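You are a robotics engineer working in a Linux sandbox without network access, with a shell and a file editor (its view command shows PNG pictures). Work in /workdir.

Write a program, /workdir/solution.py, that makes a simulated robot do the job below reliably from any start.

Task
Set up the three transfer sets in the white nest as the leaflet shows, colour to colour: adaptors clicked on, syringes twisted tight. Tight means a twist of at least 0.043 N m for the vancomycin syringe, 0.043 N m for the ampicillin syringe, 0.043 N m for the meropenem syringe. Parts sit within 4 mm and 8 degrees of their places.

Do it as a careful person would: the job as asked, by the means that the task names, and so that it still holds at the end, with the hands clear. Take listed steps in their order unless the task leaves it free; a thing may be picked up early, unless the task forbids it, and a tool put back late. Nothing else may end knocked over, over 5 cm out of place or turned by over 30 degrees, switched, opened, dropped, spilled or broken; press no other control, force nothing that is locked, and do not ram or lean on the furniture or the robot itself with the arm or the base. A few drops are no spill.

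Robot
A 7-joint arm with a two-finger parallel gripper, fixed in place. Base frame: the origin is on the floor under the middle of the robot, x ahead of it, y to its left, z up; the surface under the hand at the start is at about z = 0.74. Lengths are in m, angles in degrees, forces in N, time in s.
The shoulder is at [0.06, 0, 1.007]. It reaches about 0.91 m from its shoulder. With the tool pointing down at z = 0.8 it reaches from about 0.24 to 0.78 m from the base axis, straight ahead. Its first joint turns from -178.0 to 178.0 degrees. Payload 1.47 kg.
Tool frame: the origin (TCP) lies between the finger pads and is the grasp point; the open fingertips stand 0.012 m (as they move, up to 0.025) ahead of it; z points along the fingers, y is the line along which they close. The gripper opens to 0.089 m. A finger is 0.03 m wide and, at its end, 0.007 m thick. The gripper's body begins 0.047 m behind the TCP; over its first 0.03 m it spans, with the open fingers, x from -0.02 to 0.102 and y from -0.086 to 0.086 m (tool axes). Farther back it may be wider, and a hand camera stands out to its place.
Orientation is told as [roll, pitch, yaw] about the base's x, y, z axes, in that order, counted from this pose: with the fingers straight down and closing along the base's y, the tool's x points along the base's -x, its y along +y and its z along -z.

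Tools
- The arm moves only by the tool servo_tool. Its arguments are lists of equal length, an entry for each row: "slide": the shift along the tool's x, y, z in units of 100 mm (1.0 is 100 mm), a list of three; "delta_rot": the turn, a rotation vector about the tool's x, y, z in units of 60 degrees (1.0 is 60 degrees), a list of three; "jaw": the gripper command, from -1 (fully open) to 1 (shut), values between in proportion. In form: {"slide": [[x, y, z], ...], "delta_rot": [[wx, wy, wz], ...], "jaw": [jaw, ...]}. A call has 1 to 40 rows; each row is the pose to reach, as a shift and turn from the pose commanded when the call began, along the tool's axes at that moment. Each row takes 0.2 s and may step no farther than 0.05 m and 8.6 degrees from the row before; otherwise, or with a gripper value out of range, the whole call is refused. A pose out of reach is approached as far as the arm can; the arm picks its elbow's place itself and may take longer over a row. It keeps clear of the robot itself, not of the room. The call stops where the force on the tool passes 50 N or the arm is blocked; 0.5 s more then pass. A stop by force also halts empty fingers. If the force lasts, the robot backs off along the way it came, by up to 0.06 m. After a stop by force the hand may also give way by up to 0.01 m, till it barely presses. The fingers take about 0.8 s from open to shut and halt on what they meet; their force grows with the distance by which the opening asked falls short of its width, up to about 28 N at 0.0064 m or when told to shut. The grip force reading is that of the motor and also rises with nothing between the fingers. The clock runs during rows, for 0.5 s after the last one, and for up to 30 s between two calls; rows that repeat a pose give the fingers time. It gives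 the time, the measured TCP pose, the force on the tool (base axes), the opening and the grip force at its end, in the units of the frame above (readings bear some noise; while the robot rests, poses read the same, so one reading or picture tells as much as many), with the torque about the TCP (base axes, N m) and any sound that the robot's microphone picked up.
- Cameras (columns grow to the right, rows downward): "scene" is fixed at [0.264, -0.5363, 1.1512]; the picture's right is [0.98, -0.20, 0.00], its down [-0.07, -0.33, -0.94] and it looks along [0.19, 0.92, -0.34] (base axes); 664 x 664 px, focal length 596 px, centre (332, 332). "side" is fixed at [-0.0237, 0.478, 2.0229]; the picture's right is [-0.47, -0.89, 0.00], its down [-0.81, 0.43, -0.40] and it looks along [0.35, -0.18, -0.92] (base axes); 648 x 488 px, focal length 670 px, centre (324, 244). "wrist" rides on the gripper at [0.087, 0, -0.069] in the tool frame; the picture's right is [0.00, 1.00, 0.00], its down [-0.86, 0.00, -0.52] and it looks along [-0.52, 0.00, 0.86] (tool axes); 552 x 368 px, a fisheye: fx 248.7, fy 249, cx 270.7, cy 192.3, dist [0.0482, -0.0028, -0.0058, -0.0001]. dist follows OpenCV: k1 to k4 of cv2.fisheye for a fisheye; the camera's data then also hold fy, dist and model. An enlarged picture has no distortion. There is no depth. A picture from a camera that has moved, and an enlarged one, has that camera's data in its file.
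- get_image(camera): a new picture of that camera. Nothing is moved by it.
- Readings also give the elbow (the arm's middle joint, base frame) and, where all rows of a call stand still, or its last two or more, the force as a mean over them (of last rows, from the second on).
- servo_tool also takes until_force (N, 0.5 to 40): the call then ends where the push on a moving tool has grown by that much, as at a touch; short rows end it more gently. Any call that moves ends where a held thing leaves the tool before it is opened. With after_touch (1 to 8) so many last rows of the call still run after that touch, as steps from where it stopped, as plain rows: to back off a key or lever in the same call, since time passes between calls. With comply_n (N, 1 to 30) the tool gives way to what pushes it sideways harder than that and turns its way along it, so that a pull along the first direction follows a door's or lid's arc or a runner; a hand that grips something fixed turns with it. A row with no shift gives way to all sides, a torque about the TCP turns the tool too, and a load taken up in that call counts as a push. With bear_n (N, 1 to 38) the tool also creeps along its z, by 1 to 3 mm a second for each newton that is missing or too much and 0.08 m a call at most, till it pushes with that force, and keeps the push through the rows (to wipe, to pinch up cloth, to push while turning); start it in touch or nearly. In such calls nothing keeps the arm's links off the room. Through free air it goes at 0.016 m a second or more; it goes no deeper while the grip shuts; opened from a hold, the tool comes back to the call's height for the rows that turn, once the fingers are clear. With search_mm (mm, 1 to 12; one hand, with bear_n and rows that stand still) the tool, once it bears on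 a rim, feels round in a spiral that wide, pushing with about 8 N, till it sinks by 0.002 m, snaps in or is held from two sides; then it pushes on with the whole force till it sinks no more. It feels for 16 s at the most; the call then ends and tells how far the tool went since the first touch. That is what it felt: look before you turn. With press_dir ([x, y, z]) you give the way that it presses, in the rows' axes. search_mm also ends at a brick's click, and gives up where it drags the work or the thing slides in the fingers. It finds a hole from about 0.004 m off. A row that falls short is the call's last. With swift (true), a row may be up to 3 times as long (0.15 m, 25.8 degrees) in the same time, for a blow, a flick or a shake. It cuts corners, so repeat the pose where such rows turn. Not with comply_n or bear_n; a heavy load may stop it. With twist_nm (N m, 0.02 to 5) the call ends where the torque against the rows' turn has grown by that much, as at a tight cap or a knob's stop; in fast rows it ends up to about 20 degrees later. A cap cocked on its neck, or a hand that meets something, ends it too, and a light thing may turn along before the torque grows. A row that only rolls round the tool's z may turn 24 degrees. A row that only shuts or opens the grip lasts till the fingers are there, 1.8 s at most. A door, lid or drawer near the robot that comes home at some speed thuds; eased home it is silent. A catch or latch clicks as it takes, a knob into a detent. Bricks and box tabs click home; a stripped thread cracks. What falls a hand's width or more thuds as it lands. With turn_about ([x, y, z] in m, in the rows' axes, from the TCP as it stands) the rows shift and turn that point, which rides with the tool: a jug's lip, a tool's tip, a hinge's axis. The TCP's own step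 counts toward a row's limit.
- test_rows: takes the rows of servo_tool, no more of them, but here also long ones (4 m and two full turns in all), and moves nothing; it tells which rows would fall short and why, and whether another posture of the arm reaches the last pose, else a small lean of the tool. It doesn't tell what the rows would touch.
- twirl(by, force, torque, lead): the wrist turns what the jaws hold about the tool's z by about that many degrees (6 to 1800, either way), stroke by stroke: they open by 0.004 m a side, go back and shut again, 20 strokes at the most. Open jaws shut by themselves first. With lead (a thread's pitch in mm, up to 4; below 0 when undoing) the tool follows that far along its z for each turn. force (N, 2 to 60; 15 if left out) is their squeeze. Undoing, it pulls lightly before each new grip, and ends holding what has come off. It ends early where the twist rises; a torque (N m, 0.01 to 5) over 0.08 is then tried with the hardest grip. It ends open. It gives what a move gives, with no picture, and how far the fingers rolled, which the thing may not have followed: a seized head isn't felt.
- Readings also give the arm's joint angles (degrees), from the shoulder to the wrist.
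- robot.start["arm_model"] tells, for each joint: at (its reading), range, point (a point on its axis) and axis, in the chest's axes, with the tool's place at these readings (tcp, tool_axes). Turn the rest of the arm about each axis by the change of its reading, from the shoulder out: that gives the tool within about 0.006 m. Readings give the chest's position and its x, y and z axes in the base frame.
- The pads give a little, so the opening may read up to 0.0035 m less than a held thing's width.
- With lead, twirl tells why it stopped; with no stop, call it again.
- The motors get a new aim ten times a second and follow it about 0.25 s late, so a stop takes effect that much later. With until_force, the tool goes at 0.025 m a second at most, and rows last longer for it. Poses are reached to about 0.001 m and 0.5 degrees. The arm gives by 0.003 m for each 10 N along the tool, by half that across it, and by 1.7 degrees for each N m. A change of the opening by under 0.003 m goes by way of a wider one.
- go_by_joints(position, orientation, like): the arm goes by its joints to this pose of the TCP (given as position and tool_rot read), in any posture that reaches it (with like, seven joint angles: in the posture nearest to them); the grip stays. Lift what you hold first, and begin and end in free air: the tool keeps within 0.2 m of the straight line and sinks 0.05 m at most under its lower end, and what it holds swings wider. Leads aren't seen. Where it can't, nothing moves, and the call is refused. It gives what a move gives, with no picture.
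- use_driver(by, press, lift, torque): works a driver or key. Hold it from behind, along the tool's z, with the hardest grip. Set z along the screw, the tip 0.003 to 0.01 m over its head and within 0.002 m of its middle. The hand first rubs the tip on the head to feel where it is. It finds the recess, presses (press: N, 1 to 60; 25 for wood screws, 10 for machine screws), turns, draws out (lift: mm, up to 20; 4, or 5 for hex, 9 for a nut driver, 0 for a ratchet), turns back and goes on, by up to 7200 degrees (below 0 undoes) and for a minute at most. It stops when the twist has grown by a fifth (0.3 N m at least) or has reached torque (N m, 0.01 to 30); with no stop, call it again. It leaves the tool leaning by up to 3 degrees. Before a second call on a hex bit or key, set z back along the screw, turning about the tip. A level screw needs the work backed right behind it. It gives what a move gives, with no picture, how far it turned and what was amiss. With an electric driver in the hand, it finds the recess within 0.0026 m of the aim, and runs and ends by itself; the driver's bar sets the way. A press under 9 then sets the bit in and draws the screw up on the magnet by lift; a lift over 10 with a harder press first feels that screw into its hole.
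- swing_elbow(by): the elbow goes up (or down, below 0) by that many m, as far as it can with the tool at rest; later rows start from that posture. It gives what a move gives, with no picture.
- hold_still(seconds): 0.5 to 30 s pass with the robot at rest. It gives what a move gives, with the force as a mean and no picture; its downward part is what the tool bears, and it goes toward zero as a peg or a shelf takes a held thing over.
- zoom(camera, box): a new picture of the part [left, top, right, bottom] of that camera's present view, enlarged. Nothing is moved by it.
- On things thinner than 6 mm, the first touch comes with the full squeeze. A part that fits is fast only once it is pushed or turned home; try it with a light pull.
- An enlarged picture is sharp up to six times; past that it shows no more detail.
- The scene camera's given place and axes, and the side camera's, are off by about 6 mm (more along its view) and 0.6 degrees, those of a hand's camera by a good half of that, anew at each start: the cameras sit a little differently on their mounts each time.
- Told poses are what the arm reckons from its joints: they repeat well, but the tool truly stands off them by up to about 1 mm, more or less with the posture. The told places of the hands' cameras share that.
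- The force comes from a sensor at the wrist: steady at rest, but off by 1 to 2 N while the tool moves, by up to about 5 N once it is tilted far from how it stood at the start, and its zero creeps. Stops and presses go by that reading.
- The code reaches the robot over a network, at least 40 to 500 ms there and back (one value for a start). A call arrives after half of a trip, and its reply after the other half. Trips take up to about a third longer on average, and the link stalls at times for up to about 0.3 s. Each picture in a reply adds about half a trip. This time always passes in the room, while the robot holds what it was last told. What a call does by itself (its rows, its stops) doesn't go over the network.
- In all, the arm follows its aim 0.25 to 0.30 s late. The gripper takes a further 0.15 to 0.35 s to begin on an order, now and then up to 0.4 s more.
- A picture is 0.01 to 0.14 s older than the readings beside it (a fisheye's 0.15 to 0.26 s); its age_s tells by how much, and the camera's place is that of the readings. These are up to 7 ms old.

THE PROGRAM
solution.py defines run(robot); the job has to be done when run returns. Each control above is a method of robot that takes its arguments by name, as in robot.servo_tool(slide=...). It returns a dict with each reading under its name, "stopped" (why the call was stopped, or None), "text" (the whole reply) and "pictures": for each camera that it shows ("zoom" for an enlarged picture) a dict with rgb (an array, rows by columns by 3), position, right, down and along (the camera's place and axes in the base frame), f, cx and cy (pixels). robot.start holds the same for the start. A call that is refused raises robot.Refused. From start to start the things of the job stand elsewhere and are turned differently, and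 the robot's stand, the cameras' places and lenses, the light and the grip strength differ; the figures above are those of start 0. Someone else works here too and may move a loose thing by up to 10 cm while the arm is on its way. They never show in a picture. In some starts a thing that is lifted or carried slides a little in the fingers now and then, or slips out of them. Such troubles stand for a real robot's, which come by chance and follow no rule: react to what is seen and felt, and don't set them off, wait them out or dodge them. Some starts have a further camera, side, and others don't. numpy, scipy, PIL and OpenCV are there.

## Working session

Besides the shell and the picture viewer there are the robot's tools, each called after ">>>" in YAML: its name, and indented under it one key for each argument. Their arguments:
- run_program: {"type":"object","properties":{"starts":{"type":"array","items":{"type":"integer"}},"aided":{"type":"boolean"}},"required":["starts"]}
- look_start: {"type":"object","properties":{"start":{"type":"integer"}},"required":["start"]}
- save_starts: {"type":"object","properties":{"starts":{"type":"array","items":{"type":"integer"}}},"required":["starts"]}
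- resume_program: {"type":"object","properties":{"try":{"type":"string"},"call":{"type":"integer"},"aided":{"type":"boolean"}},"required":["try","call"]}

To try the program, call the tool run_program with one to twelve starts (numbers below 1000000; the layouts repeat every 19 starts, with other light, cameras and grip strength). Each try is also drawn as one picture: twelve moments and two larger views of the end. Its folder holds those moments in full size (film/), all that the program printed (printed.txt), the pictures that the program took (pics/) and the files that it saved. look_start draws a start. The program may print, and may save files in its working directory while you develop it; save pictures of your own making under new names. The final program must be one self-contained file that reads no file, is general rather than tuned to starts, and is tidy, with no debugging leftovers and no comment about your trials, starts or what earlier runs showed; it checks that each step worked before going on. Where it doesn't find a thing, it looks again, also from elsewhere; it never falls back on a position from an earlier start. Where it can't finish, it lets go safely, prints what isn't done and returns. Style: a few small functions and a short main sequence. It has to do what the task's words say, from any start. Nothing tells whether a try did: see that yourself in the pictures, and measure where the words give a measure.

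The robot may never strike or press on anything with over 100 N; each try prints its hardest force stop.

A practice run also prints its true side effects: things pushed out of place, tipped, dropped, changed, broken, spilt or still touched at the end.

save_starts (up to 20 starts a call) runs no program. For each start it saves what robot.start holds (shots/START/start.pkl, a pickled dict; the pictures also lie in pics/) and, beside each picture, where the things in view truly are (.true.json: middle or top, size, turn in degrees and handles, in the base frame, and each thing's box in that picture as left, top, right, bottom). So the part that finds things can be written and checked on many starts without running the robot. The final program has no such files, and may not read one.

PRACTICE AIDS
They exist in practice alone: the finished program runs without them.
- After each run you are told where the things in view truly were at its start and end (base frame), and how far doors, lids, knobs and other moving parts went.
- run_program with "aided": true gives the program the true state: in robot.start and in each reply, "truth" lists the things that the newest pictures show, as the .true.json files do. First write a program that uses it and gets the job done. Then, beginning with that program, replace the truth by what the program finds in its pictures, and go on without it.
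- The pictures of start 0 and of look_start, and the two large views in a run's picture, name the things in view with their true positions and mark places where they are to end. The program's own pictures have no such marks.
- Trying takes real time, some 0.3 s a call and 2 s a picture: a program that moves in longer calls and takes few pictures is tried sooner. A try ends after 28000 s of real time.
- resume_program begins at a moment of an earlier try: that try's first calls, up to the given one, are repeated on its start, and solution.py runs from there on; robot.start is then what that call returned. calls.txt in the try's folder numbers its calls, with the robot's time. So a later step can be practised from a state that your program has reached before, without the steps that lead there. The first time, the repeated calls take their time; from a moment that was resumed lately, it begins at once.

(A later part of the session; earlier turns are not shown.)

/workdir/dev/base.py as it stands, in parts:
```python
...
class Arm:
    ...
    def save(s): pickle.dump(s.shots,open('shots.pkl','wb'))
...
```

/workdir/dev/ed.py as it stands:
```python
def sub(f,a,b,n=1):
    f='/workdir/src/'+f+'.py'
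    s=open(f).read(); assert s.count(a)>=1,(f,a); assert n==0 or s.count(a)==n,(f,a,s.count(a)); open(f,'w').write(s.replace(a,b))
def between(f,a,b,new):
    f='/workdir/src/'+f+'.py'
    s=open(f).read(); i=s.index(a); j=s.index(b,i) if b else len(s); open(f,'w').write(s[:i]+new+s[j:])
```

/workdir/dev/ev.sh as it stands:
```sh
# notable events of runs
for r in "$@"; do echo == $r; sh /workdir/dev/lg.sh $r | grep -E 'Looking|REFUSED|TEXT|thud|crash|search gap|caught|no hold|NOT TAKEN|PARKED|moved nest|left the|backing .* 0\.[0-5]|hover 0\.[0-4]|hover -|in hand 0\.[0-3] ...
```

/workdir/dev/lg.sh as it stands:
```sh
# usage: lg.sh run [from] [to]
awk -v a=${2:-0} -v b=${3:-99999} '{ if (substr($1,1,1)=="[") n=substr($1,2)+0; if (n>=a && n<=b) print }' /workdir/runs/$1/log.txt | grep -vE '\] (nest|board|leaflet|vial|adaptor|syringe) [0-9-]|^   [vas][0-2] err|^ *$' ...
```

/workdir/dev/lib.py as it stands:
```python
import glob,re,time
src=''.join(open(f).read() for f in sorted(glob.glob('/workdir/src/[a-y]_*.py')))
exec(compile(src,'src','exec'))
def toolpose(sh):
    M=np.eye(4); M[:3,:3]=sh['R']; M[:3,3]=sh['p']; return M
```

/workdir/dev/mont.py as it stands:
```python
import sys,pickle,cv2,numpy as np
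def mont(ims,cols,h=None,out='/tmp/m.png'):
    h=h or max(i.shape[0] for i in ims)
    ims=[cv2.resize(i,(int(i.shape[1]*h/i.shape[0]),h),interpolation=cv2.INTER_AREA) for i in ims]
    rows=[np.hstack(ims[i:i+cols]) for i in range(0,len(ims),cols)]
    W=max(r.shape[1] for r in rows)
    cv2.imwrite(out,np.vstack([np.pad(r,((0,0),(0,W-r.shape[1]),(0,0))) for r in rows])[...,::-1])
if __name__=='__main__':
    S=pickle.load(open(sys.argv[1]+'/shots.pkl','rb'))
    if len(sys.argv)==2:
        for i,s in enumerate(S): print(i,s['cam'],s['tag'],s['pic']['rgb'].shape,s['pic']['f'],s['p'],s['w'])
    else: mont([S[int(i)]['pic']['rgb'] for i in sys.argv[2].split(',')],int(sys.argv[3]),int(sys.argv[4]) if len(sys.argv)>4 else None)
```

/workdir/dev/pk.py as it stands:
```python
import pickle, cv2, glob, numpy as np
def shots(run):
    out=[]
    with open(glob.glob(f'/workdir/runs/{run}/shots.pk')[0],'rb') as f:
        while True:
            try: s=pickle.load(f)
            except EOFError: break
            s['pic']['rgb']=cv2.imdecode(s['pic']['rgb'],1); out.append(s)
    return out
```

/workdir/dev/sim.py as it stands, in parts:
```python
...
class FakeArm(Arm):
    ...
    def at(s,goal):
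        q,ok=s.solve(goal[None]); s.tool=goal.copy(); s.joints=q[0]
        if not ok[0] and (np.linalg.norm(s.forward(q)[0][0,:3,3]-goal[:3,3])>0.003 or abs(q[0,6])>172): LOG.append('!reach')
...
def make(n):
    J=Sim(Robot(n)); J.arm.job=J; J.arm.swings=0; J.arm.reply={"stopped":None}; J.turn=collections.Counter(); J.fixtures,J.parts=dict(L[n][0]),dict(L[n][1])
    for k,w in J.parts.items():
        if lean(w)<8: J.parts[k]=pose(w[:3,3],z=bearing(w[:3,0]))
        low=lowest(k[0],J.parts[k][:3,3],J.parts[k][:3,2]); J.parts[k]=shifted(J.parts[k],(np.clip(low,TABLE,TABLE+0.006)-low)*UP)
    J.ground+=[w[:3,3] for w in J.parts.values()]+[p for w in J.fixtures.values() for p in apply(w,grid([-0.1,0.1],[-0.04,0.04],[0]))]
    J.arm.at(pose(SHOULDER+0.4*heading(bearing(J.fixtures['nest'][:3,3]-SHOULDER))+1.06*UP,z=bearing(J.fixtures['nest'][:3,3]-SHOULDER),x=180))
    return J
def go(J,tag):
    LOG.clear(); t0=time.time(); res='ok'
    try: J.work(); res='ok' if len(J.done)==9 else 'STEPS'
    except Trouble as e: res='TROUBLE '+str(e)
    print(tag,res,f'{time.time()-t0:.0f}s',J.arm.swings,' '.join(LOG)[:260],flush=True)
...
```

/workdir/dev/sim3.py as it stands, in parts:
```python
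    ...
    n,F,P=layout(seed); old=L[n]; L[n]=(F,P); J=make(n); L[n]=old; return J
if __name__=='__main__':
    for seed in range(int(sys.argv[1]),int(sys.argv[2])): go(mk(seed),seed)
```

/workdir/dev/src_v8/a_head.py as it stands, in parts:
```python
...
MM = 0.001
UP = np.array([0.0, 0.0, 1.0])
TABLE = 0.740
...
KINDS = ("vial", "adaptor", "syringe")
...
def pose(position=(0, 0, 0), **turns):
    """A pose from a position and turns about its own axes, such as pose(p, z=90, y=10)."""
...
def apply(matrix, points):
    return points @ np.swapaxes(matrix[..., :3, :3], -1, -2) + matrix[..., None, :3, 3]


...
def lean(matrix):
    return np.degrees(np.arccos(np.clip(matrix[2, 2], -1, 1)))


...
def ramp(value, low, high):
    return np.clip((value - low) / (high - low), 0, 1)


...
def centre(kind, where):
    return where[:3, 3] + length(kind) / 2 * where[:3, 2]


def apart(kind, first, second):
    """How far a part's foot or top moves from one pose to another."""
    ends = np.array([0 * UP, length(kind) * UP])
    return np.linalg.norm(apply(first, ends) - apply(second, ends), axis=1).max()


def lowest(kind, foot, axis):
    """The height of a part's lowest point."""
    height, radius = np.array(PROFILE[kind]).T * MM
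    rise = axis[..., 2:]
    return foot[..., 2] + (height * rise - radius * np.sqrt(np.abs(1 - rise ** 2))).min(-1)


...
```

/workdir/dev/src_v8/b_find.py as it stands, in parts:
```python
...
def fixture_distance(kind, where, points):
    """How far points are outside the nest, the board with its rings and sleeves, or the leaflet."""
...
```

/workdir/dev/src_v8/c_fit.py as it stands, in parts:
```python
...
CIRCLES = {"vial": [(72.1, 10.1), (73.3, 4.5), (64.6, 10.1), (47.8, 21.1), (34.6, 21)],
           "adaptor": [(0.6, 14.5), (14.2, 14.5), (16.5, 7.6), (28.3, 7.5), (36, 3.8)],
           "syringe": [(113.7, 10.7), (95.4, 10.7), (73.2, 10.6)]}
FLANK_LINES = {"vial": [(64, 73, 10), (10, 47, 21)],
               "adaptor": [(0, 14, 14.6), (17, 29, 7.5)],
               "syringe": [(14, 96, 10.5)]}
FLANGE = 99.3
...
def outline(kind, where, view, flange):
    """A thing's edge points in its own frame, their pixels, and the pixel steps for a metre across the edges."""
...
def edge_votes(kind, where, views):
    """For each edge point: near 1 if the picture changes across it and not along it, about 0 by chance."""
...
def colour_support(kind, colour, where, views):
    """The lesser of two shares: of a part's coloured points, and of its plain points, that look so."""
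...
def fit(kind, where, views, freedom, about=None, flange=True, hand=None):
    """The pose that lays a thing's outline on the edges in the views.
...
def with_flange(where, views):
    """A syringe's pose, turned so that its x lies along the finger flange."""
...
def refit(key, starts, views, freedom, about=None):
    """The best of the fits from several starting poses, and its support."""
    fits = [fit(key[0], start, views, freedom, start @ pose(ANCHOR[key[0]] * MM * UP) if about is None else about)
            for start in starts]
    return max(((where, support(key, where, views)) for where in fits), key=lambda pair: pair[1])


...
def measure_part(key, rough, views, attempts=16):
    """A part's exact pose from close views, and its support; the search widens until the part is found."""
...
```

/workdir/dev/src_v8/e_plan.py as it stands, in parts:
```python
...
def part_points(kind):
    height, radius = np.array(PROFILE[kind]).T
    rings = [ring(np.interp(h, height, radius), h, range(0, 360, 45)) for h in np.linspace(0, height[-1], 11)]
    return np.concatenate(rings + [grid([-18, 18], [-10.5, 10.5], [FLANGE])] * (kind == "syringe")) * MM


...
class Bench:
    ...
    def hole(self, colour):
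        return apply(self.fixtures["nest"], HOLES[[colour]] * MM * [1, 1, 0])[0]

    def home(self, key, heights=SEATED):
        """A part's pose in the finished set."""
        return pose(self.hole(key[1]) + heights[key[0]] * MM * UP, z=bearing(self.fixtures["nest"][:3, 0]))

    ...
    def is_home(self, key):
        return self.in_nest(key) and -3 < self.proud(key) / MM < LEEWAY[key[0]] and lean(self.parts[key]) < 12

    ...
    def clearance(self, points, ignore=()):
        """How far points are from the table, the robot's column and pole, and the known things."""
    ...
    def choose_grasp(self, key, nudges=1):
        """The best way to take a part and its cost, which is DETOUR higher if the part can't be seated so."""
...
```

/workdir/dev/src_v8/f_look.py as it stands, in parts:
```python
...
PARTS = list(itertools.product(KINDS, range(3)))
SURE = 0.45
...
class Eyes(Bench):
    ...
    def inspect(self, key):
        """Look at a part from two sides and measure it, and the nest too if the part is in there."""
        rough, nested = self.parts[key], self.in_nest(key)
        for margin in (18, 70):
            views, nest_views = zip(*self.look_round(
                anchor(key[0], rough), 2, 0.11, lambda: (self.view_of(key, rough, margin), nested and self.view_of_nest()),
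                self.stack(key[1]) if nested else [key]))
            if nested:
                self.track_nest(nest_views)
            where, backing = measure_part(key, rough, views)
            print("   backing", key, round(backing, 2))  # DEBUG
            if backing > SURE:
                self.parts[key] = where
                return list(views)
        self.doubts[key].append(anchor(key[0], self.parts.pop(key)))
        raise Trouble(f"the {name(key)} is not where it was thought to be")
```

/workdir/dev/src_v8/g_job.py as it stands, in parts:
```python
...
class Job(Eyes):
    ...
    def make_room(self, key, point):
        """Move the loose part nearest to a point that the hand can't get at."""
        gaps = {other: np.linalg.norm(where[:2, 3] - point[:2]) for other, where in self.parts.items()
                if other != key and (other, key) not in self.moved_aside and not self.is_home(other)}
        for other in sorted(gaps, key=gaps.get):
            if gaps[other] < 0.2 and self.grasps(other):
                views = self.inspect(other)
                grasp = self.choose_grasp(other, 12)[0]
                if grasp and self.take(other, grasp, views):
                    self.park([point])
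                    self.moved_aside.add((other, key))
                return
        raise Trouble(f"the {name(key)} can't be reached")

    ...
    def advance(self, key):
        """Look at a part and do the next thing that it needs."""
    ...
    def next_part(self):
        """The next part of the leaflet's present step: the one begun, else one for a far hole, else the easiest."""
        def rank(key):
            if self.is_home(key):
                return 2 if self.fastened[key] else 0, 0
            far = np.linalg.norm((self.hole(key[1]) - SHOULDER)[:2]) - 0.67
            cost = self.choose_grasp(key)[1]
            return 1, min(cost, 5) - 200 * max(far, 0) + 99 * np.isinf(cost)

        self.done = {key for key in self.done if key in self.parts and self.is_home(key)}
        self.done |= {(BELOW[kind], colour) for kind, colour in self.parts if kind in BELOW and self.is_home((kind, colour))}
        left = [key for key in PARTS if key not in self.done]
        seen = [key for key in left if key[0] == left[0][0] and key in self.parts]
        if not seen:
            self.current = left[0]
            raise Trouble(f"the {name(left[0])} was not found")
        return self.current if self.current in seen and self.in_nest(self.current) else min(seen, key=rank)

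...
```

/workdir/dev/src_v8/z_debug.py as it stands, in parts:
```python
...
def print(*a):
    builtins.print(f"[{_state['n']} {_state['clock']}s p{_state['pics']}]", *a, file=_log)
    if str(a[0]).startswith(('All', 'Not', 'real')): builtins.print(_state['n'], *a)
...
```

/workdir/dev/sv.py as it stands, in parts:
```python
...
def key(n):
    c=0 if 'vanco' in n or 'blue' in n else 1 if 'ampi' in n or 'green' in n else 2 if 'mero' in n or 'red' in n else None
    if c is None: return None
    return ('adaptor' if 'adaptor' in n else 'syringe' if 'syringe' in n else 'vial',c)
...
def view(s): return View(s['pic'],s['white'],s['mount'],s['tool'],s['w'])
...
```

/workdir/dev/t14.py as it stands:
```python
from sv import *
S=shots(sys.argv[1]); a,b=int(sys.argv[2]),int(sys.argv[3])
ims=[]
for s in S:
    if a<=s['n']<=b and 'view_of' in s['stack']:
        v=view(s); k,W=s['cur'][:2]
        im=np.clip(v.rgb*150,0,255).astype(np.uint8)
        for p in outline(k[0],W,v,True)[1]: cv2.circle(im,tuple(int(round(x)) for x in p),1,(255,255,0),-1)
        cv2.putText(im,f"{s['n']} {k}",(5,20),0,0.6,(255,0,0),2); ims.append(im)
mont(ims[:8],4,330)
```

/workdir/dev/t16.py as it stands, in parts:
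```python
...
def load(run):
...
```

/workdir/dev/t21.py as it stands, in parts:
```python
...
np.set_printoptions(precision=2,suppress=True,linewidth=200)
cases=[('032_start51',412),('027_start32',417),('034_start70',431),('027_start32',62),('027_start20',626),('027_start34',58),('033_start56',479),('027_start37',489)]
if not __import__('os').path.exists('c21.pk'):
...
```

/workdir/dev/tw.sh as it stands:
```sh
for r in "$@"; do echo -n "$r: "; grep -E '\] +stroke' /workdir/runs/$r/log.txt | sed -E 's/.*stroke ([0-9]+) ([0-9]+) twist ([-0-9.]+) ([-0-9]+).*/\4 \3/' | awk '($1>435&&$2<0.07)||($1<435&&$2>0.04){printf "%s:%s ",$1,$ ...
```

```bash
cd /workdir; W=125 sh dev/ev.sh $(ls runs | grep ^035) | grep -vE 'TEXT mean|it sank and bears|touch gap 0.01[78]|search gap -?0.000|moved nest'; sh dev/tw.sh $(ls runs | grep ^035); grep -l Traceback runs/035*/log.txt
```

```text
== 035_start55
137 p38 grasp ('vial', 2) 15.87 (75, 0.042)
155 p40 PARKED
== 035_start71
356 p84 TEXT joint angles: [62.7, 59.0, -24.9, 28.8, 2.4, 88.4, 73.5] | out of reach, approached as far as the arm can: row 4
== 035_start72
57 p18 backing ('syringe', 1) 0.35
63 p20 backing ('syringe', 1) 0.58
438 p102 grasp ('syringe', 1) 20.19 (104, 0.021)
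460 p104 PARKED
476 p107 REFUSED go_by_joints it found no way there; nothing moved {'position': array([0.611, -0.04 , 0.967]), 'orientation':
== 035_start73
240 p64 no hold [-0.3019 -0.285 0.1374] 0.0288
241 p64 Looking again: the fingers did not get hold of the blue adaptor.
== 035_start74
139 p38 grasp ('vial', 2) 15.67 (75, 0.042)
158 p40 PARKED
256 p62 no hold [0.2314 -0.2406 -0.058] 0.0288
257 p62 Looking again: the fingers did not get hold of the green adaptor.
== 035_start75
114 p31 * servo_tool stopped in row 4: the held thing left the tool; the commanded pose is now the measured one None [0.0, -0
114 p31 Looking again: the green vial can't be seated as it is held.
194 p54 * go_by_joints the held thing left the tool; the commanded pose is now the measured one None [-0.1, -0.3, -0.1] 
195 p54 Looking again: the green vial slipped out.
306 p88 grasp ('vial', 1) inf None
329 p92 PARKED
336 p94 grasp ('vial', 1) inf None
359 p98 PARKED
366 p100 grasp ('vial', 1) inf None
366 p100 Looking again: the green vial can't be reached.
451 p127 grasp ('vial', 1) inf None
451 p127 Looking again: the green vial can't be reached.
527 p151 grasp ('vial', 1) 23.03 (117, 0.042)
533 p152 * servo_tool stopped in row 8: the force on the tool changed by as much as was asked; the commanded pose now lies on
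544 p153 PARKED
561 p156 REFUSED go_by_joints it found no way there; nothing moved {'position': array([0.346, 0.331, 0.968]), 'orientation': 
808 p206 Looking again: the blue syringe can't be seated as it is held.
811 p207 * go_by_joints the held thing left the tool; the commanded pose is now the measured one None [-0.5, -0.5, -0.3] 
811 p207 Looking again: the arm did not arrive (the held thing left the tool; the commanded pose is now the measured one).
1002 p244 grasp ('syringe', 1) 20.86 (110, 0.021)
1023 p247 PARKED
== 035_start76
113 p31 touch gap 0.0197
151 p41 touch gap 0.0190
398 p91 touch gap 0.0053
496 p103 in hand 0.18 [0.2 0. 0.] 0.4
== 035_start77
343 p79 TEXT joint angles: [24.5, 60.9, -36.0, 26.0, 11.0, 95.0, 82.4] | out of reach, approached as far as the arm can: row 
== 035_start79
102 p28 REFUSED go_by_joints it found no way there; nothing moved {'position': array([0.409, 0.238, 1.069]), 'orientation': a
== 035_start83
132 p37 hover 0.0
139 p39 backing ('vial', 1) 0.0
145 p41 backing ('vial', 1) 0.0
145 p41 Looking again: the green vial is not where it was thought to be.
== 035_start89
57 p18 backing ('syringe', 2) 0.5
138 p39 * servo_tool stopped in row 4: the held thing left the tool; the commanded pose is now the measured one None [-0.1, -
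138 p39 Looking again: the green vial can't be seated as it is held.
198 p59 backing ('syringe', 2) 0.35
204 p61 backing ('syringe', 2) 0.47
508 p125 backing ('syringe', 2) 0.51
== 035_start91
119 p33 search gap 9.8026e-05 [-0.0029 0.001]
035_start55:  clicks 3/3
035_start71: 438:0.054 555:0.008  clicks 3/3
035_start72:  clicks 3/3
035_start73:  clicks 3/3
035_start74:  clicks 3/3
035_start75:  clicks 3/3
035_start76:  clicks 3/3
035_start77: 540:0.048  clicks 3/3
035_start79:  clicks 3/3
035_start83:  clicks 3/3
035_start89:  clicks 3/3
035_start91:  clicks 3/3
```

```bash
cd /workdir; sh dev/lg.sh 035_start73 225 300 | grep -vE 'nest|SURVEY' | cut -c1-140; sed -n 234,243p runs/035_start73/calls.txt | tr '\n' ';'; echo; sed -n 250,259p runs/035_start74/calls.txt | tr '\n' ';'; echo; grep -h '\] *stroke' runs/035_start71/log.txt | cut -c1-110 | head -12;  sh dev/lg.sh 035_start75 185 560 | grep -E 'INSPECT v1|TAKEN|grasp|Look' | cut -c1-140
```

```text
226 p61 backing ('adaptor', 1) 0.78
226 p61 INSPECT a1 err [-0.7 0.1 -0.2] lean 1.8/2
232 p63 backing ('adaptor', 0) 0.81
232 p63 INSPECT a0 err [-0.2 -0.7 0.1] lean 0.2/0
232 p63 grasp ('adaptor', 0) 0.09 (0, 0.015)
236 p64 hover 0.79
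240 p64 no hold [-0.3019 -0.285 0.1374] 0.0288
241 p64 Looking again: the fingers did not get hold of the blue adaptor.
296 p82 review ('adaptor', 0) 0.17
296 p82 review ('vial', 0) 0.86
234 353.2 s go_by_joints;235 354.4 s hold_still;236 354.5 s zoom;237 356.0 s servo_tool;238 358.3 s servo_tool;239 359.6 s servo_tool;240 361.1 s servo_tool;241 362.8 s servo_tool;242 363.9 s hold_still;243 364.1 s get_image;
250 410.6 s go_by_joints;251 411.7 s hold_still;252 411.9 s zoom;253 413.3 s servo_tool;254 415.6 s servo_tool;255 417.1 s servo_tool;256 418.6 s servo_tool;257 420.2 s servo_tool;258 421.4 s hold_still;259 421.5 s get_image;
[307 543.8s p80]    stroke 49 6 twist -0.002 49 [-0.3  0.6  5.9] None [ 0.2818  0.2472 -0.096 ]
[326 579.0s p84]    stroke 109 16 twist -0.014 158 [ 0.9 -1.  17.1] None [ 1.7245 -0.6922 -1.1159]
[337 600.8s p84]    stroke 22 16 twist 0.029 179 [-1.4 -1.7 16.4] None [ 0.6877  0.4864 -0.3172]
[346 619.4s p84]    stroke 79 16 twist 0.013 258 [ 0.3 -0.6 17.3] None [ 0.8075 -0.0051 -0.3722]
[357 643.3s p84]    stroke 94 16 twist 0.037 352 [ 0.3 -1.6 16.9] None [ 1.5772 -0.9627 -1.0271]
[368 666.3s p84]    stroke 7 16 twist 0.025 359 [-1.7 -1.  16.1] None [ 0.2556  0.4343 -0.4389]
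[377 684.5s p84]    stroke 79 16 twist 0.054 438 [-1.1 -1.  16.9] None [ 0.0058  0.1259 -0.8619]
[388 708.1s p84]    stroke 94 16 twist 0.09 531 [ 0.1  0.  17. ] None [ 1.2232 -0.334  -0.2156]
[399 730.8s p84]    stroke 7 16 twist 0.094 539 [-2.2 -2.1 16.4] None [ 0.6673  0.5267 -0.488 ]
[435 790.9s p93]    stroke 15 6 twist 0.01 15 [-0.5  0.4  5.2] None [ 0.255  -0.4243 -0.1973]
[454 826.9s p97]    stroke 169 16 twist 0.021 183 [-0.9 -1.7 16.2] None [-0.1954 -1.7254 -1.6979]
[463 846.8s p97]    stroke 12 16 twist 0.001 196 [-2.2 -1.3 16.9] None [-0.2893 -1.0946 -0.3096]
193 p54 TAKEN v1 err [0.6 0.5 -0.7] lean 0.5/0 w 0.042 held [-0.0004 0. 0.056] 180.0
195 p54 Looking again: the green vial slipped out.
264 p76 INSPECT v1 err [-0. 0.4 -0.9] lean 89.2/89
270 p78 grasp ('vial', 0) 0.52 (0, 0.042)
279 p79 TAKEN v0 err [0.3 0.1 -0.4] lean 0.7/0 w 0.0416 held [-0.0006 0. 0.0557] 179.9
306 p88 INSPECT v1 err [0. 0.5 -0.8] lean 89.3/89
306 p88 grasp ('vial', 1) inf None
321 p91 TAKEN a0 err [0.6 0.1 -0.9] lean 0.2/0 w 0.0147 held [-0.0006 0. 0.0436] 179.7
336 p94 INSPECT v1 err [0.1 0.3 -0.7] lean 89.2/89
336 p94 grasp ('vial', 1) inf None
351 p97 TAKEN a1 err [0.2 -0.1 -1.3] lean 0.2/0 w 0.0147 held [-0.0007 0. 0.0441] 179.8
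366 p100 INSPECT v1 err [0.1 0.5 -0.8] lean 89.3/89
366 p100 grasp ('vial', 1) inf None
366 p100 Looking again: the green vial can't be reached.
445 p125 INSPECT v1 err [0.1 0.4 -0.7] lean 89.3/89
451 p127 INSPECT v1 err [0.2 0.3 -0.8] lean 89.2/89
451 p127 grasp ('vial', 1) inf None
451 p127 Looking again: the green vial can't be reached.
512 p147 INSPECT v1 err [0.1 0.4 -0.7] lean 89.3/89
527 p151 INSPECT v1 err [0.1 0.5 -0.2] lean 89.3/89
527 p151 grasp ('vial', 1) 23.03 (117, 0.042)
536 p152 TAKEN v1 err [0.2 0.5 0.7] lean 89.2/90 w 0.042 held [0.014 0. 0.0116] 62.6
551 p155 INSPECT v1 err [0.3 0.3 -0.1] lean 90.0/90
551 p155 grasp ('vial', 1) 2.93 (45, 0.042)
```

```bash
cd /workdir/dev; export OMP_NUM_THREADS=1 OPENBLAS_NUM_THREADS=1; python3 t14.py 035_start75 295 306; cp /tmp/m.png /tmp/m1.png; python3 t14.py 035_start89 190 204; python3 -c "
from PIL import Image
a,b=Image.open('/tmp/m1.png'),Image.open('/tmp/m.png'); c=Image.new('RGB',(max(a.width,b.width),a.height+b.height)); c.paste(a,(0,0)); c.paste(b,(0,a.height)); c.save('/tmp/m2.png'); print(c.size)"
```

```text
(1320, 660)
```

View /tmp/m2.png

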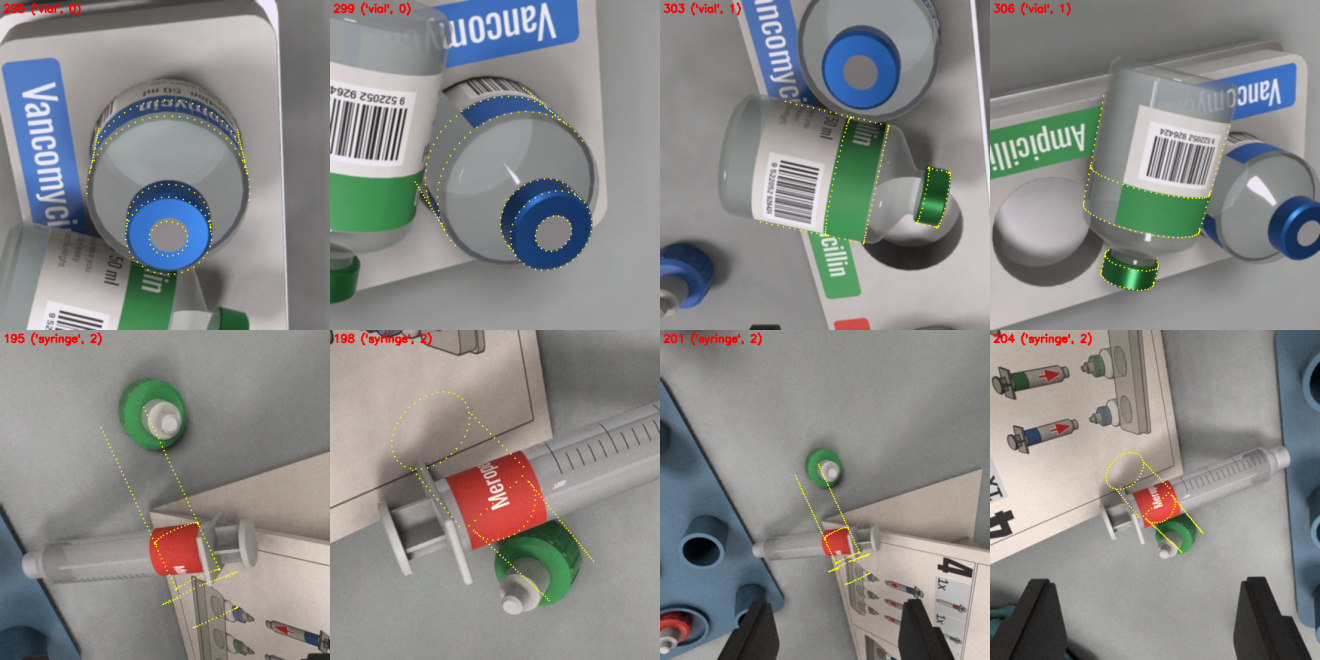

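```bash
cd /workdir/dev; export OMP_NUM_THREADS=1 OPENBLAS_NUM_THREADS=1; cat > t24.py <<'E'
from sv import *
import lib,os
np.set_printoptions(precision=2,suppress=True,linewidth=220)
cases=[('032_start51',412),('027_start32',417),('034_start70',431),('035_start89',508),('035_start89',204),('035_start89',57),('027_start20',626),('035_start72',438),('035_start72',63),('033_start56',479),('027_start37',489),('035_start75',1002)]
if not os.path.exists('c24.pk'):
    C=[]
    for run,n in cases:
        S=[s for s in shots(run) if n-7<=s['n']<=n and 'view_of' in s['stack']][-2:]
        V=[view(s) for s in S]; k,W=S[0]['cur'][:2]; W,b=measure_part(k,W,V); print(run,n,b)
        C.append((run,n,S,W))
    pickle.dump(C,open('c24.pk','wb'))
C=[(run,n,[view(s) for s in S],W,S[0]['cur'][0]) for run,n,S,W in pickle.load(open('c24.pk','rb'))]
def votes(circ=(),fl=()):
    old=CIRCLES['syringe'],FLANK_LINES['syringe']; CIRCLES['syringe'],FLANK_LINES['syringe']=list(circ),list(fl); out=[]
    for run,n,V,W,k in C:
        v=edge_votes('syringe',W,V); h=np.concatenate([outline('syringe',W,x,True)[0] for x in V])[:,2]/MM
        out.append(v[np.abs(h-FLANGE)>1e-6].mean())
    CIRCLES['syringe'],FLANK_LINES['syringe']=old; return np.array(out)
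if __name__=='__main__':
    for h in (111,111.5,112,112.5,113,113.5,114,114.5,115): print(h,votes([(h,10.7)]))
    for h in (-1,-0.5,0,0.5,1,7,7.5,8,8.5,9): print(h,votes([(h,6.9)]))
    for r in (6.3,6.8,7.3): print('fl',r,votes(fl=[(0,8,r)]))
    for r in (10,10.3,10.6,10.9): print('fl',r,votes(fl=[(14,72,r)]))
E
python3 t24.py
```

```text
032_start51 412 0.5522544980049133
027_start32 417 0.5737921595573425
034_start70 431 0.5452352166175842
035_start89 508 0.4987042546272278
035_start89 204 0.5030519366264343
035_start89 57 0.4460097849369049
027_start20 626 0.6764247417449951
035_start72 438 0.6534745097160339
035_start72 63 0.5745111107826233
033_start56 479 0.6619837880134583
027_start37 489 0.6046532988548279
035_start75 1002 0.6849531531333923
111 [-0.22 -0.17 -0.15 -0.16 -0.2  -0.15 -0.19  0.3  -0.16  0.28 -0.21  0.3 ]
111.5 [-0.2  -0.13 -0.09  0.24 -0.16 -0.2  -0.15  0.38  0.12  0.35 -0.11  0.58]
112 [-0.17 -0.03 -0.01  0.36  0.23  0.12 -0.26  0.07  0.35  0.41 -0.04  0.71]
112.5 [ 0.33  0.17  0.22 -0.02  0.34  0.32 -0.13  0.18  0.41  0.4   0.26  0.7 ]
113 [ 0.73  0.7   0.7   0.17  0.24 -0.07  0.56  0.46  0.19  0.68  0.49  0.75]
113.5 [0.42 0.63 0.39 0.48 0.21 0.17 0.66 0.65 0.23 0.88 0.17 0.44]
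114 [-0.13  0.16 -0.17  0.33  0.17  0.15  0.13  0.55  0.3   0.89  0.21  0.5 ]
114.5 [ 0.07 -0.06  0.04  0.36  0.25  0.32 -0.04  0.09  0.25  0.49  0.33  0.72]
115 [0.58 0.25 0.47 0.4  0.33 0.36 0.23 0.03 0.48 0.34 0.49 0.72]
-1 [ 0.39  0.37  0.22  0.13 -0.01 -0.04  0.44  0.04  0.02  0.21  0.12  0.32]
-0.5 [ 0.57  0.61  0.46  0.3   0.1  -0.07  0.48  0.01  0.01  0.05  0.25  0.35]
0 [ 0.67  0.75  0.7   0.35  0.3  -0.08  0.38  0.05  0.06  0.36  0.49  0.41]
0.5 [ 0.73  0.8   0.79  0.42  0.39 -0.04  0.26  0.29  0.33  0.01  0.6  -0.08]
1 [ 0.64  0.67  0.72  0.41  0.49  0.06  0.11  0.5   0.34 -0.09  0.52 -0.4 ]
7 [ 0.1   0.15  0.09  0.06  0.01  0.1   0.04 -0.23 -0.36 -0.41 -0.02 -0.49]
7.5 [-0.04  0.11  0.1  -0.05 -0.02 -0.06  0.41 -0.24 -0.35 -0.43 -0.02 -0.23]
8 [ 0.2   0.14  0.15  0.22 -0.09 -0.19  0.63 -0.3  -0.29 -0.18  0.04 -0.02]
8.5 [ 0.61  0.51  0.46  0.3   0.07 -0.14  0.08 -0.07 -0.16 -0.32  0.34  0.1 ]
9 [ 0.59  0.49  0.63 -0.01  0.34 -0.33  0.49  0.14 -0.22 -0.38  0.69  0.05]
fl 6.3 [0.59 0.66 0.69 0.54 0.62  nan 0.45 0.75 0.56 0.8  0.59 0.85]
fl 6.8 [0.64 0.71 0.69 0.68 0.49 0.69 0.32 0.4  0.5  0.48 0.52 0.66]
fl 7.3 [0.29 0.21 0.11 0.14 0.26 0.05 0.39 0.2  0.17 0.22 0.24 0.1 ]
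fl 10 [nan nan nan nan nan nan nan nan nan nan nan nan]
fl 10.3 [0.48 0.5  0.4  0.46 0.47 0.5  0.71 0.62 0.7  0.64 0.68 0.67]
fl 10.6 [0.64 0.66 0.6  0.57 0.52 0.57 0.78 0.58 0.63 0.65 0.82 0.64]
fl 10.9 [0.48 0.65 0.61 0.42 0.42 0.41 0.76 0.45 0.52 0.72 0.7  0.66]/workdir/dev/t24.py:17: RuntimeWarning: Mean of empty slice.
  out.append(v[np.abs(h-FLANGE)>1e-6].mean())
numpy/_core/_methods.py:144: RuntimeWarning: invalid value encountered in divide
  ret = ret.dtype.type(ret / rcount)
```

```bash
cd /workdir/dev; export OMP_NUM_THREADS=1 OPENBLAS_NUM_THREADS=1; cat > t25.py <<'E'
from t24 import *
C0,F0=list(CIRCLES['syringe']),list(FLANK_LINES['syringe'])
def variants(W,V):
    v=edge_votes('syringe',W,V); h=np.concatenate([outline('syringe',W,x,True)[0] for x in V])[:,2]/MM
    fl=np.abs(h-FLANGE)<1e-6; top=h>113
    f=lambda m:v[m].sum()/(max(m.sum(),180)+10)
    return [f(h>-9),f(~fl),f(~fl&~top)]
rng=np.random.default_rng(0); tip=int(sys.argv[1])
if tip: CIRCLES['syringe']=C0+[(0.4,6.9)]; FLANK_LINES['syringe']=F0+[(0,8,6.6)]
for run,n,V,W,k in C:
    R=refit(k,[W],V,(3,3,3,8,8,8))[0]; good=variants(R,V); bad=[]
    for i in range(10):
        A=W@pose(84.3*MM*UP); S=A@(pose(z=rng.uniform(0,360),x=180) if i<3 else pose(z=rng.uniform(0,360),x=rng.uniform(20,180)))@pose(-84.3*MM*UP)
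        S=with_flange(fit('syringe',S,V,(4,4,4,10,10,0),S@pose(0.082*UP),flange=False),V); S=refit(k,[S],V,(3,3,3,8,8,8))[0]
        if apart('syringe',S,W)>0.012: bad.append(np.array(variants(S,V))*ramp(colour_support(*k,S,V),0.15,0.35))
    T={key(t['name']):t for s in [x for r,m,x,_ in pickle.load(open('c24.pk','rb')) if (r,m)==(run,n)][0] for t in s['truth']}[k]
    print(run,n,np.array(good),np.max(bad,0),'err',round(np.linalg.norm(centre('syringe',R)-T['centre'])/MM,1),round(lean(R)-T['tilt'],1))
E
(python3 t25.py 0 > /tmp/a.txt & python3 t25.py 1 > /tmp/b.txt; wait); paste /tmp/a.txt <(cut -d' ' -f3- /tmp/b.txt)
```

```text
032_start51 412 [0.52 0.55 0.64] [0.37 0.4  0.5 ] err 1.2 -0.3	[0.55 0.58 0.66] [0.37 0.4  0.5 ] err 1.1 -0.4
027_start32 417 [0.57 0.57 0.65] [0.36 0.39 0.48] err 2.4 -0.0	[0.6  0.6  0.67] [0.36 0.39 0.48] err 2.4 -0.0
034_start70 431 [0.55 0.55 0.63] [0.37 0.4  0.49] err 1.7 -0.1	[0.57 0.57 0.64] [0.37 0.4  0.49] err 1.8 -0.1
035_start89 508 [0.45 0.52 0.6 ] [0.3  0.33 0.4 ] err 2.1 -0.0	[0.46 0.52 0.58] [0.3  0.33 0.4 ] err 2.1 -0.1
035_start89 204 [0.5  0.55 0.64] [0.32 0.35 0.41] err 2.0 0.5	[0.5  0.55 0.64] [0.27 0.29 0.33] err 2.0 0.0
035_start89 57 [0.44 0.52 0.63] [0.28 0.29 0.37] err 2.3 0.1	[0.44 0.51 0.62] [0.28 0.29 0.37] err 2.1 -0.7
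027_start20 626 [0.68 0.7  0.77] [0.33 0.38 0.44] err 4.5 0.2	[0.64 0.66 0.7 ] [0.33 0.38 0.44] err 4.6 0.4
035_start72 438 [0.66 0.69 0.69] [0.45 0.45 0.5 ] err 1.9 1.6	[0.63 0.64 0.66] [0.37 0.36 0.5 ] err 1.5 0.9
035_start72 63 [0.58 0.63 0.68] [0.29 0.28 0.37] err 1.9 1.7	[0.55 0.61 0.68] [0.27 0.25 0.33] err 1.6 0.8
033_start56 479 [0.65 0.64 0.59] [0.3  0.29 0.41] err 1.4 -0.3	[0.6  0.59 0.54] [0.25 0.27 0.41] err 1.5 -0.3
027_start37 489 [0.6  0.66 0.79] [0.36 0.39 0.44] err 2.2 0.1	[0.59 0.65 0.75] [0.36 0.39 0.44] err 2.2 0.0
035_start75 1002 [0.67 0.67 0.71] [0.26 0.31 0.45] err 1.1 0.2	[0.67 0.65 0.66] [0.26 0.31 0.45] err 0.9 0.1
```

```bash
cd /workdir/dev; cat > t26.py <<'E'
from sv import *
for run,k,a,b in [('035_start73',('adaptor',0),230,320),('035_start74',('adaptor',1),245,330),('033_start47',('adaptor',1),228,310)]:
    last=None
    for s in shots(run):
        T={key(t['name']):t for t in s['truth'] or []}
        if a<=s['n']<=b and k in T:
            row=(T[k]['centre'],T[k]['tilt'],T[k]['yaw'])
            if row!=last: print(run,s['n'],row); last=row
E
python3 t26.py; cd ..; sh dev/lg.sh 035_start73 300 330 | grep -E 'TAKEN|grasp|hover|INSPECT a0' | cut -c1-120; grep -h 'TAKEN a' runs/03[345]*/log.txt | grep ' 1[78][0-9]\.[0-9]$' | sed -E 's/.*err \[ *([-0-9.]+) +([-0-9.]+) +([-0-9.]+) *\].* w ([0-9.]+).*/\3:\4/' | sort | uniq -c | sort -k2 -n | awk '{printf "%s×%s ",$2,$1}'
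```

```text
035_start73 232 ([0.554, 0.323, 0.758], 0, -15.0)
035_start73 243 ([0.594, 0.288, 0.758], 0, -17.0)
035_start73 315 ([0.531, 0.113, 0.872], 0, 0.0)
035_start74 247 ([0.415, 0.153, 0.758], 0, -98.0)
035_start74 259 ([0.475, 0.17, 0.758], 0, -98.0)
033_start47 230 ([0.277, 0.234, 0.758], 0, -112.0)
033_start47 241 ([0.333, 0.167, 0.758], 0, -111.0)
302 p84 INSPECT a0 err [-0.5 -0.2 0.3] lean 0.2/0
302 p84 grasp ('adaptor', 0) 0.09 (0, 0.015)
306 p85 hover 0.78
311 p85 TAKEN a0 err [-0.6 -0.5 0.2] lean 0.3/0 w 0.0148 held [-0.0003 0. 0.0441] 179.8
-1.6:0.0148×1 -1.3:0.0147×1 -1.2:0.0147×2 -1.1:0.0148×1 -1.1:0.0149×1 -1.1:0.0147×3 -1.:0.0283×1 -1.:0.0148×2 -0.9:0.0147×2 -0.9:0.0148×3 -0.8:0.0148×3 -0.8:0.0147×5 -0.7:0.0149×1 -0.7:0.0147×2 -0.7:0.0148×7 -0.6:0.0149×1 -0.6:0.0147×4 -0.6:0.0148×7 -0.5:0.0148×3 -0.5:0.0147×4 -0.4:0.0147×1 -0.4:0.0149×1 -0.4:0.0148×2 -0.3:0.0148×2 -0.3:0.0149×2 -0.3:0.0147×4 -0.2:0.0147×3 -0.2:0.0149×3 -0.2:0.0148×4 -0.1:0.0147×1 -0.1:0.0148×3 -0.:0.0148×1 0.:0.0147×1 0.:0.0149×1 0.:0.0148×2 0.1:0.0149×1 0.1:0.0148×2 0.1:0.0147×3 0.2:0.0148×2 0.3:0.0149×1 0.4:0.0148×1 0.4:0.0147×2 0.5:0.0147×1 0.6:0.0147×1 47.8:0.0×1 
```

```bash
cd /workdir/dev; export OMP_NUM_THREADS=1 OPENBLAS_NUM_THREADS=1; python3 - <<'E'
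from ed import *
sub('f_look','''        for margin in (18, 70):
''','''        for margin, needed in ((18, SURE), (70, 0.85 * SURE)):
''')
sub('f_look','''            if backing > SURE:
                self.parts[key] = where
                return list(views)''','''            if backing > needed:
                self.parts[key] = where
                return list(views)''')
sub('g_job','''        """The next part of the leaflet's present step: the one begun, else one for a far hole, else the easiest."""
''','''        """The next part of the present step: the one begun, one lying at the nest, one for a far hole, or the easiest."""
''')
sub('g_job','''            cost = self.choose_grasp(key)[1]
            return 1, min(cost, 5) - 200 * max(far, 0) + 99 * np.isinf(cost)
''','''            near = fixture_distance("nest", self.fixtures["nest"], centre(key[0], self.parts[key])[None])[0] < 0.03
            cost = self.choose_grasp(key)[1]
            return 1, min(cost, 5) - 200 * max(far, 0) - 30 * near + 99 * np.isinf(cost)
''')
sub('g_job','''        """Move the loose part nearest to a point that the hand can't get at."""
''','''        """Move the part nearest to a point that the hand can't get at, of those that are not yet fastened."""
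''')
sub('g_job','''                if other != key and (other, key) not in self.moved_aside and not self.is_home(other)}''',
'''                if other != key and (other, key) not in self.moved_aside
                and (not self.is_home(other) or other[0] == key[0] == "vial")}''')
E
cat > sim4.py <<'E'
from sim import *
def drop(n,seed):
    rng=np.random.default_rng(seed); J=make(n); kind=KINDS[seed%2]; key=(kind,int(rng.integers(3)))
    for k in PARTS:
        if KINDS.index(k[0])<KINDS.index(kind) or (k[0]==kind and k!=key and rng.random()<0.5):
            J.parts[k]=J.home(k); J.done.add(k); J.fastened[k]=3
    J.parts.pop(key); N=J.fixtures['nest']
    for _ in range(3000):
        p=apply(N,np.array([[rng.uniform(-.105,.105),rng.uniform(-.035,.035),0]]))[0]; t={'vial':rng.choice([90,90,0]),'adaptor':rng.choice([116,116,0])}[kind]
        W=pose(z=rng.uniform(0,360),y=t)@pose(z=90); W[:3,3]=p*[1,1,0]-centre(kind,W)*[1,1,0]
        W[2,3]+=TABLE+0.031-lowest(kind,W[:3,3],W[:3,2])
        if J.clearance(apply(W,part_points(kind))+0.001*UP).min()>-0.002 and min(np.linalg.norm((p-J.hole(c))[:2]) for c in range(3))>0.02: break
    J.parts[key]=W
    def work():
        while J.steps<30 and not all(J.is_home((kind,c)) for c in range(3)):
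            J.current,J.steps=J.next_part(),J.steps+1; J.advance(J.current)
        if all(J.is_home((kind,c)) for c in range(3)): J.done=set(PARTS)
    J.work=work
    go(J,f'{n} {seed} {key} at {apply(np.linalg.inv(N),centre(kind,W)[None])[0,:2]} lean {t}')
if __name__=='__main__':
    for seed in range(int(sys.argv[1]),int(sys.argv[2])): drop(sorted(L)[seed//2%len(L)],seed)
E
(timeout 560 python3 sim4.py 0 19 > /tmp/a.txt 2>&1 & timeout 560 python3 sim4.py 19 38 > /tmp/b.txt 2>&1; wait); cat /tmp/a.txt /tmp/b.txt | cut -c1-170
```

```text
0 0 ('vial', 2) at [0.048 0.003] lean 0 ok 2s 4 v2:0
0 1 ('adaptor', 1) at [ 0.088 -0.032] lean 0 ok 9s 13 a1:0 a0:0
1 2 ('vial', 2) at [0.028 0.033] lean 0 ok 7s 11 v1:0 v2:0
1 3 ('adaptor', 2) at [-0.044 -0.035] lean 116 ok 7s 16 a2:90 a1:10
2 4 ('vial', 2) at [-0.068  0.026] lean 90 ok 26s 27 v2:75 park v0:0 v1:15 v2:45
2 5 ('adaptor', 2) at [-0.045 -0.031] lean 116 ok 22s 23 a2:105 park a0:0 a1:0 a2:60
3 6 ('vial', 1) at [-0.026  0.034] lean 90 ok 3s 7 v1:30
3 7 ('adaptor', 2) at [-0.047 -0.017] lean 0 TROUBLE the red adaptor can't be reached 11s 18 a1:0 a0:0
4 8 ('vial', 2) at [0.061 0.026] lean 90 ok 6s 13 v2:45 v0:0
4 9 ('adaptor', 1) at [ 0.088 -0.033] lean 0 ok 5s 12 a1:0 a2:0
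5 10 ('vial', 2) at [ 0.091 -0.025] lean 0 ok 5s 11 v2:0 v1:0
5 11 ('adaptor', 0) at [-0.099 -0.025] lean 116 ok 17s 18 a2:0 a0:139 park a0:60
6 12 ('vial', 1) at [-0.081  0.028] lean 90 ok 3s 11 v1:45 v0:0
6 13 ('adaptor', 2) at [-0.05 -0.03] lean 0 ok 8s 19 a2:0 a1:0 a0:0
7 14 ('vial', 0) at [ 0.078 -0.024] lean 90 ok 4s 13 v0:60 v2:0
7 15 ('adaptor', 2) at [ 0.036 -0.03 ] lean 116 ok 17s 23 a2:105 park a0:0 a2:60
8 16 ('vial', 1) at [-0.032  0.009] lean 90 ok 16s 20 v0:0 park v1:60 v0:0
8 17 ('adaptor', 2) at [ 0.022 -0.029] lean 0 ok 5s 14 a2:0 a1:0
9 18 ('vial', 2) at [0.05  0.029] lean 90 ok 16s 18 v0:15 v2:90 park v2:30
9 19 ('adaptor', 1) at [ 0.088 -0.032] lean 0 ok 6s 14 a1:0 a0:10
10 20 ('vial', 2) at [0.102 0.014] lean 90 ok 2s 6 v2:30
10 21 ('adaptor', 0) at [0.036 0.034] lean 0 TROUBLE the blue adaptor can't be reached 10s 17 a1:0 a2:10
11 22 ('vial', 2) at [ 0.071 -0.031] lean 0 ok 3s 4 v2:0
11 23 ('adaptor', 0) at [-0.032 -0.031] lean 116 TROUBLE the blue adaptor can't be reached 7s 9 a1:0
12 24 ('vial', 1) at [-0.019  0.031] lean 0 ok 4s 11 v1:0 v2:45
12 25 ('adaptor', 1) at [-0.028 -0.035] lean 116 ok 17s 11 a1:105 park a1:60
13 26 ('vial', 2) at [0.045 0.022] lean 90 ok 15s 19 v1:0 park v2:30 v1:0
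13 27 ('adaptor', 0) at [-0.037  0.03 ] lean 116 ok 14s 12 a0:120 park a0:60
14 28 ('vial', 1) at [-0.098 -0.031] lean 0 ok 10s 18 v0:15 v2:0 v1:15
14 29 ('adaptor', 2) at [-0.049 -0.026] lean 0 ok 10s 20 a2:0 a0:10 a1:0
15 30 ('vial', 0) at [-0.05   0.031] lean 90 ok 15s 10 v0:90 park v0:45
15 31 ('adaptor', 1) at [ 0.025 -0.033] lean 116 ok 15s 17 a1:105 park a2:20 a1:60
16 32 ('vial', 2) at [-0.091 -0.025] lean 0 ok 5s 11 v2:0 v0:0
16 33 ('adaptor', 2) at [-0.095 -0.027] lean 0 ok 9s 21 a2:0 a1:0 a0:0
17 34 ('vial', 0) at [ 0.027 -0.015] lean 90 TROUBLE the blue vial can't be reached 75s 58 v1:45 v1:60 park v1:45 v2:15 park v2:0 s0:0 park s1:0 park a1:0 park
17 35 ('adaptor', 0) at [ 0.094 -0.028] lean 116 STEPS 67s 150 a0:135 park a0:135 park a0:135 park a0:135 park a0:135 park a0:135 park a0:135 park a0:135 park a0:135 park
18 36 ('vial', 1) at [ 0.079 -0.018] lean 90 ok 4s 13 v1:45 v2:0
18 37 ('adaptor', 0) at [ 0.043 -0.013] lean 0 TROUBLE the blue adaptor can't be reached 6s 11 a1:0
```

```bash
cd /workdir; ls; wc -l src/*; cat dev/final.sh; cat dev/build.sh
```

```text
dev
log.txt
pics
runs
shots
solution.py
src
start0
  137 src/a_head.py
  288 src/b_find.py
  258 src/c_fit.py
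  127 src/d_arm.py
  281 src/e_plan.py
  163 src/f_look.py
  336 src/g_job.py
   60 src/z_debug.py
 1650 total
cd /workdir; cat src/[a-y]_*.py | grep -v '# DEBUG' > solution.py; python3 -c "import solution"
cd /workdir; cat src/[a-z]_*.py > solution.py; python3 -c "import solution"
```

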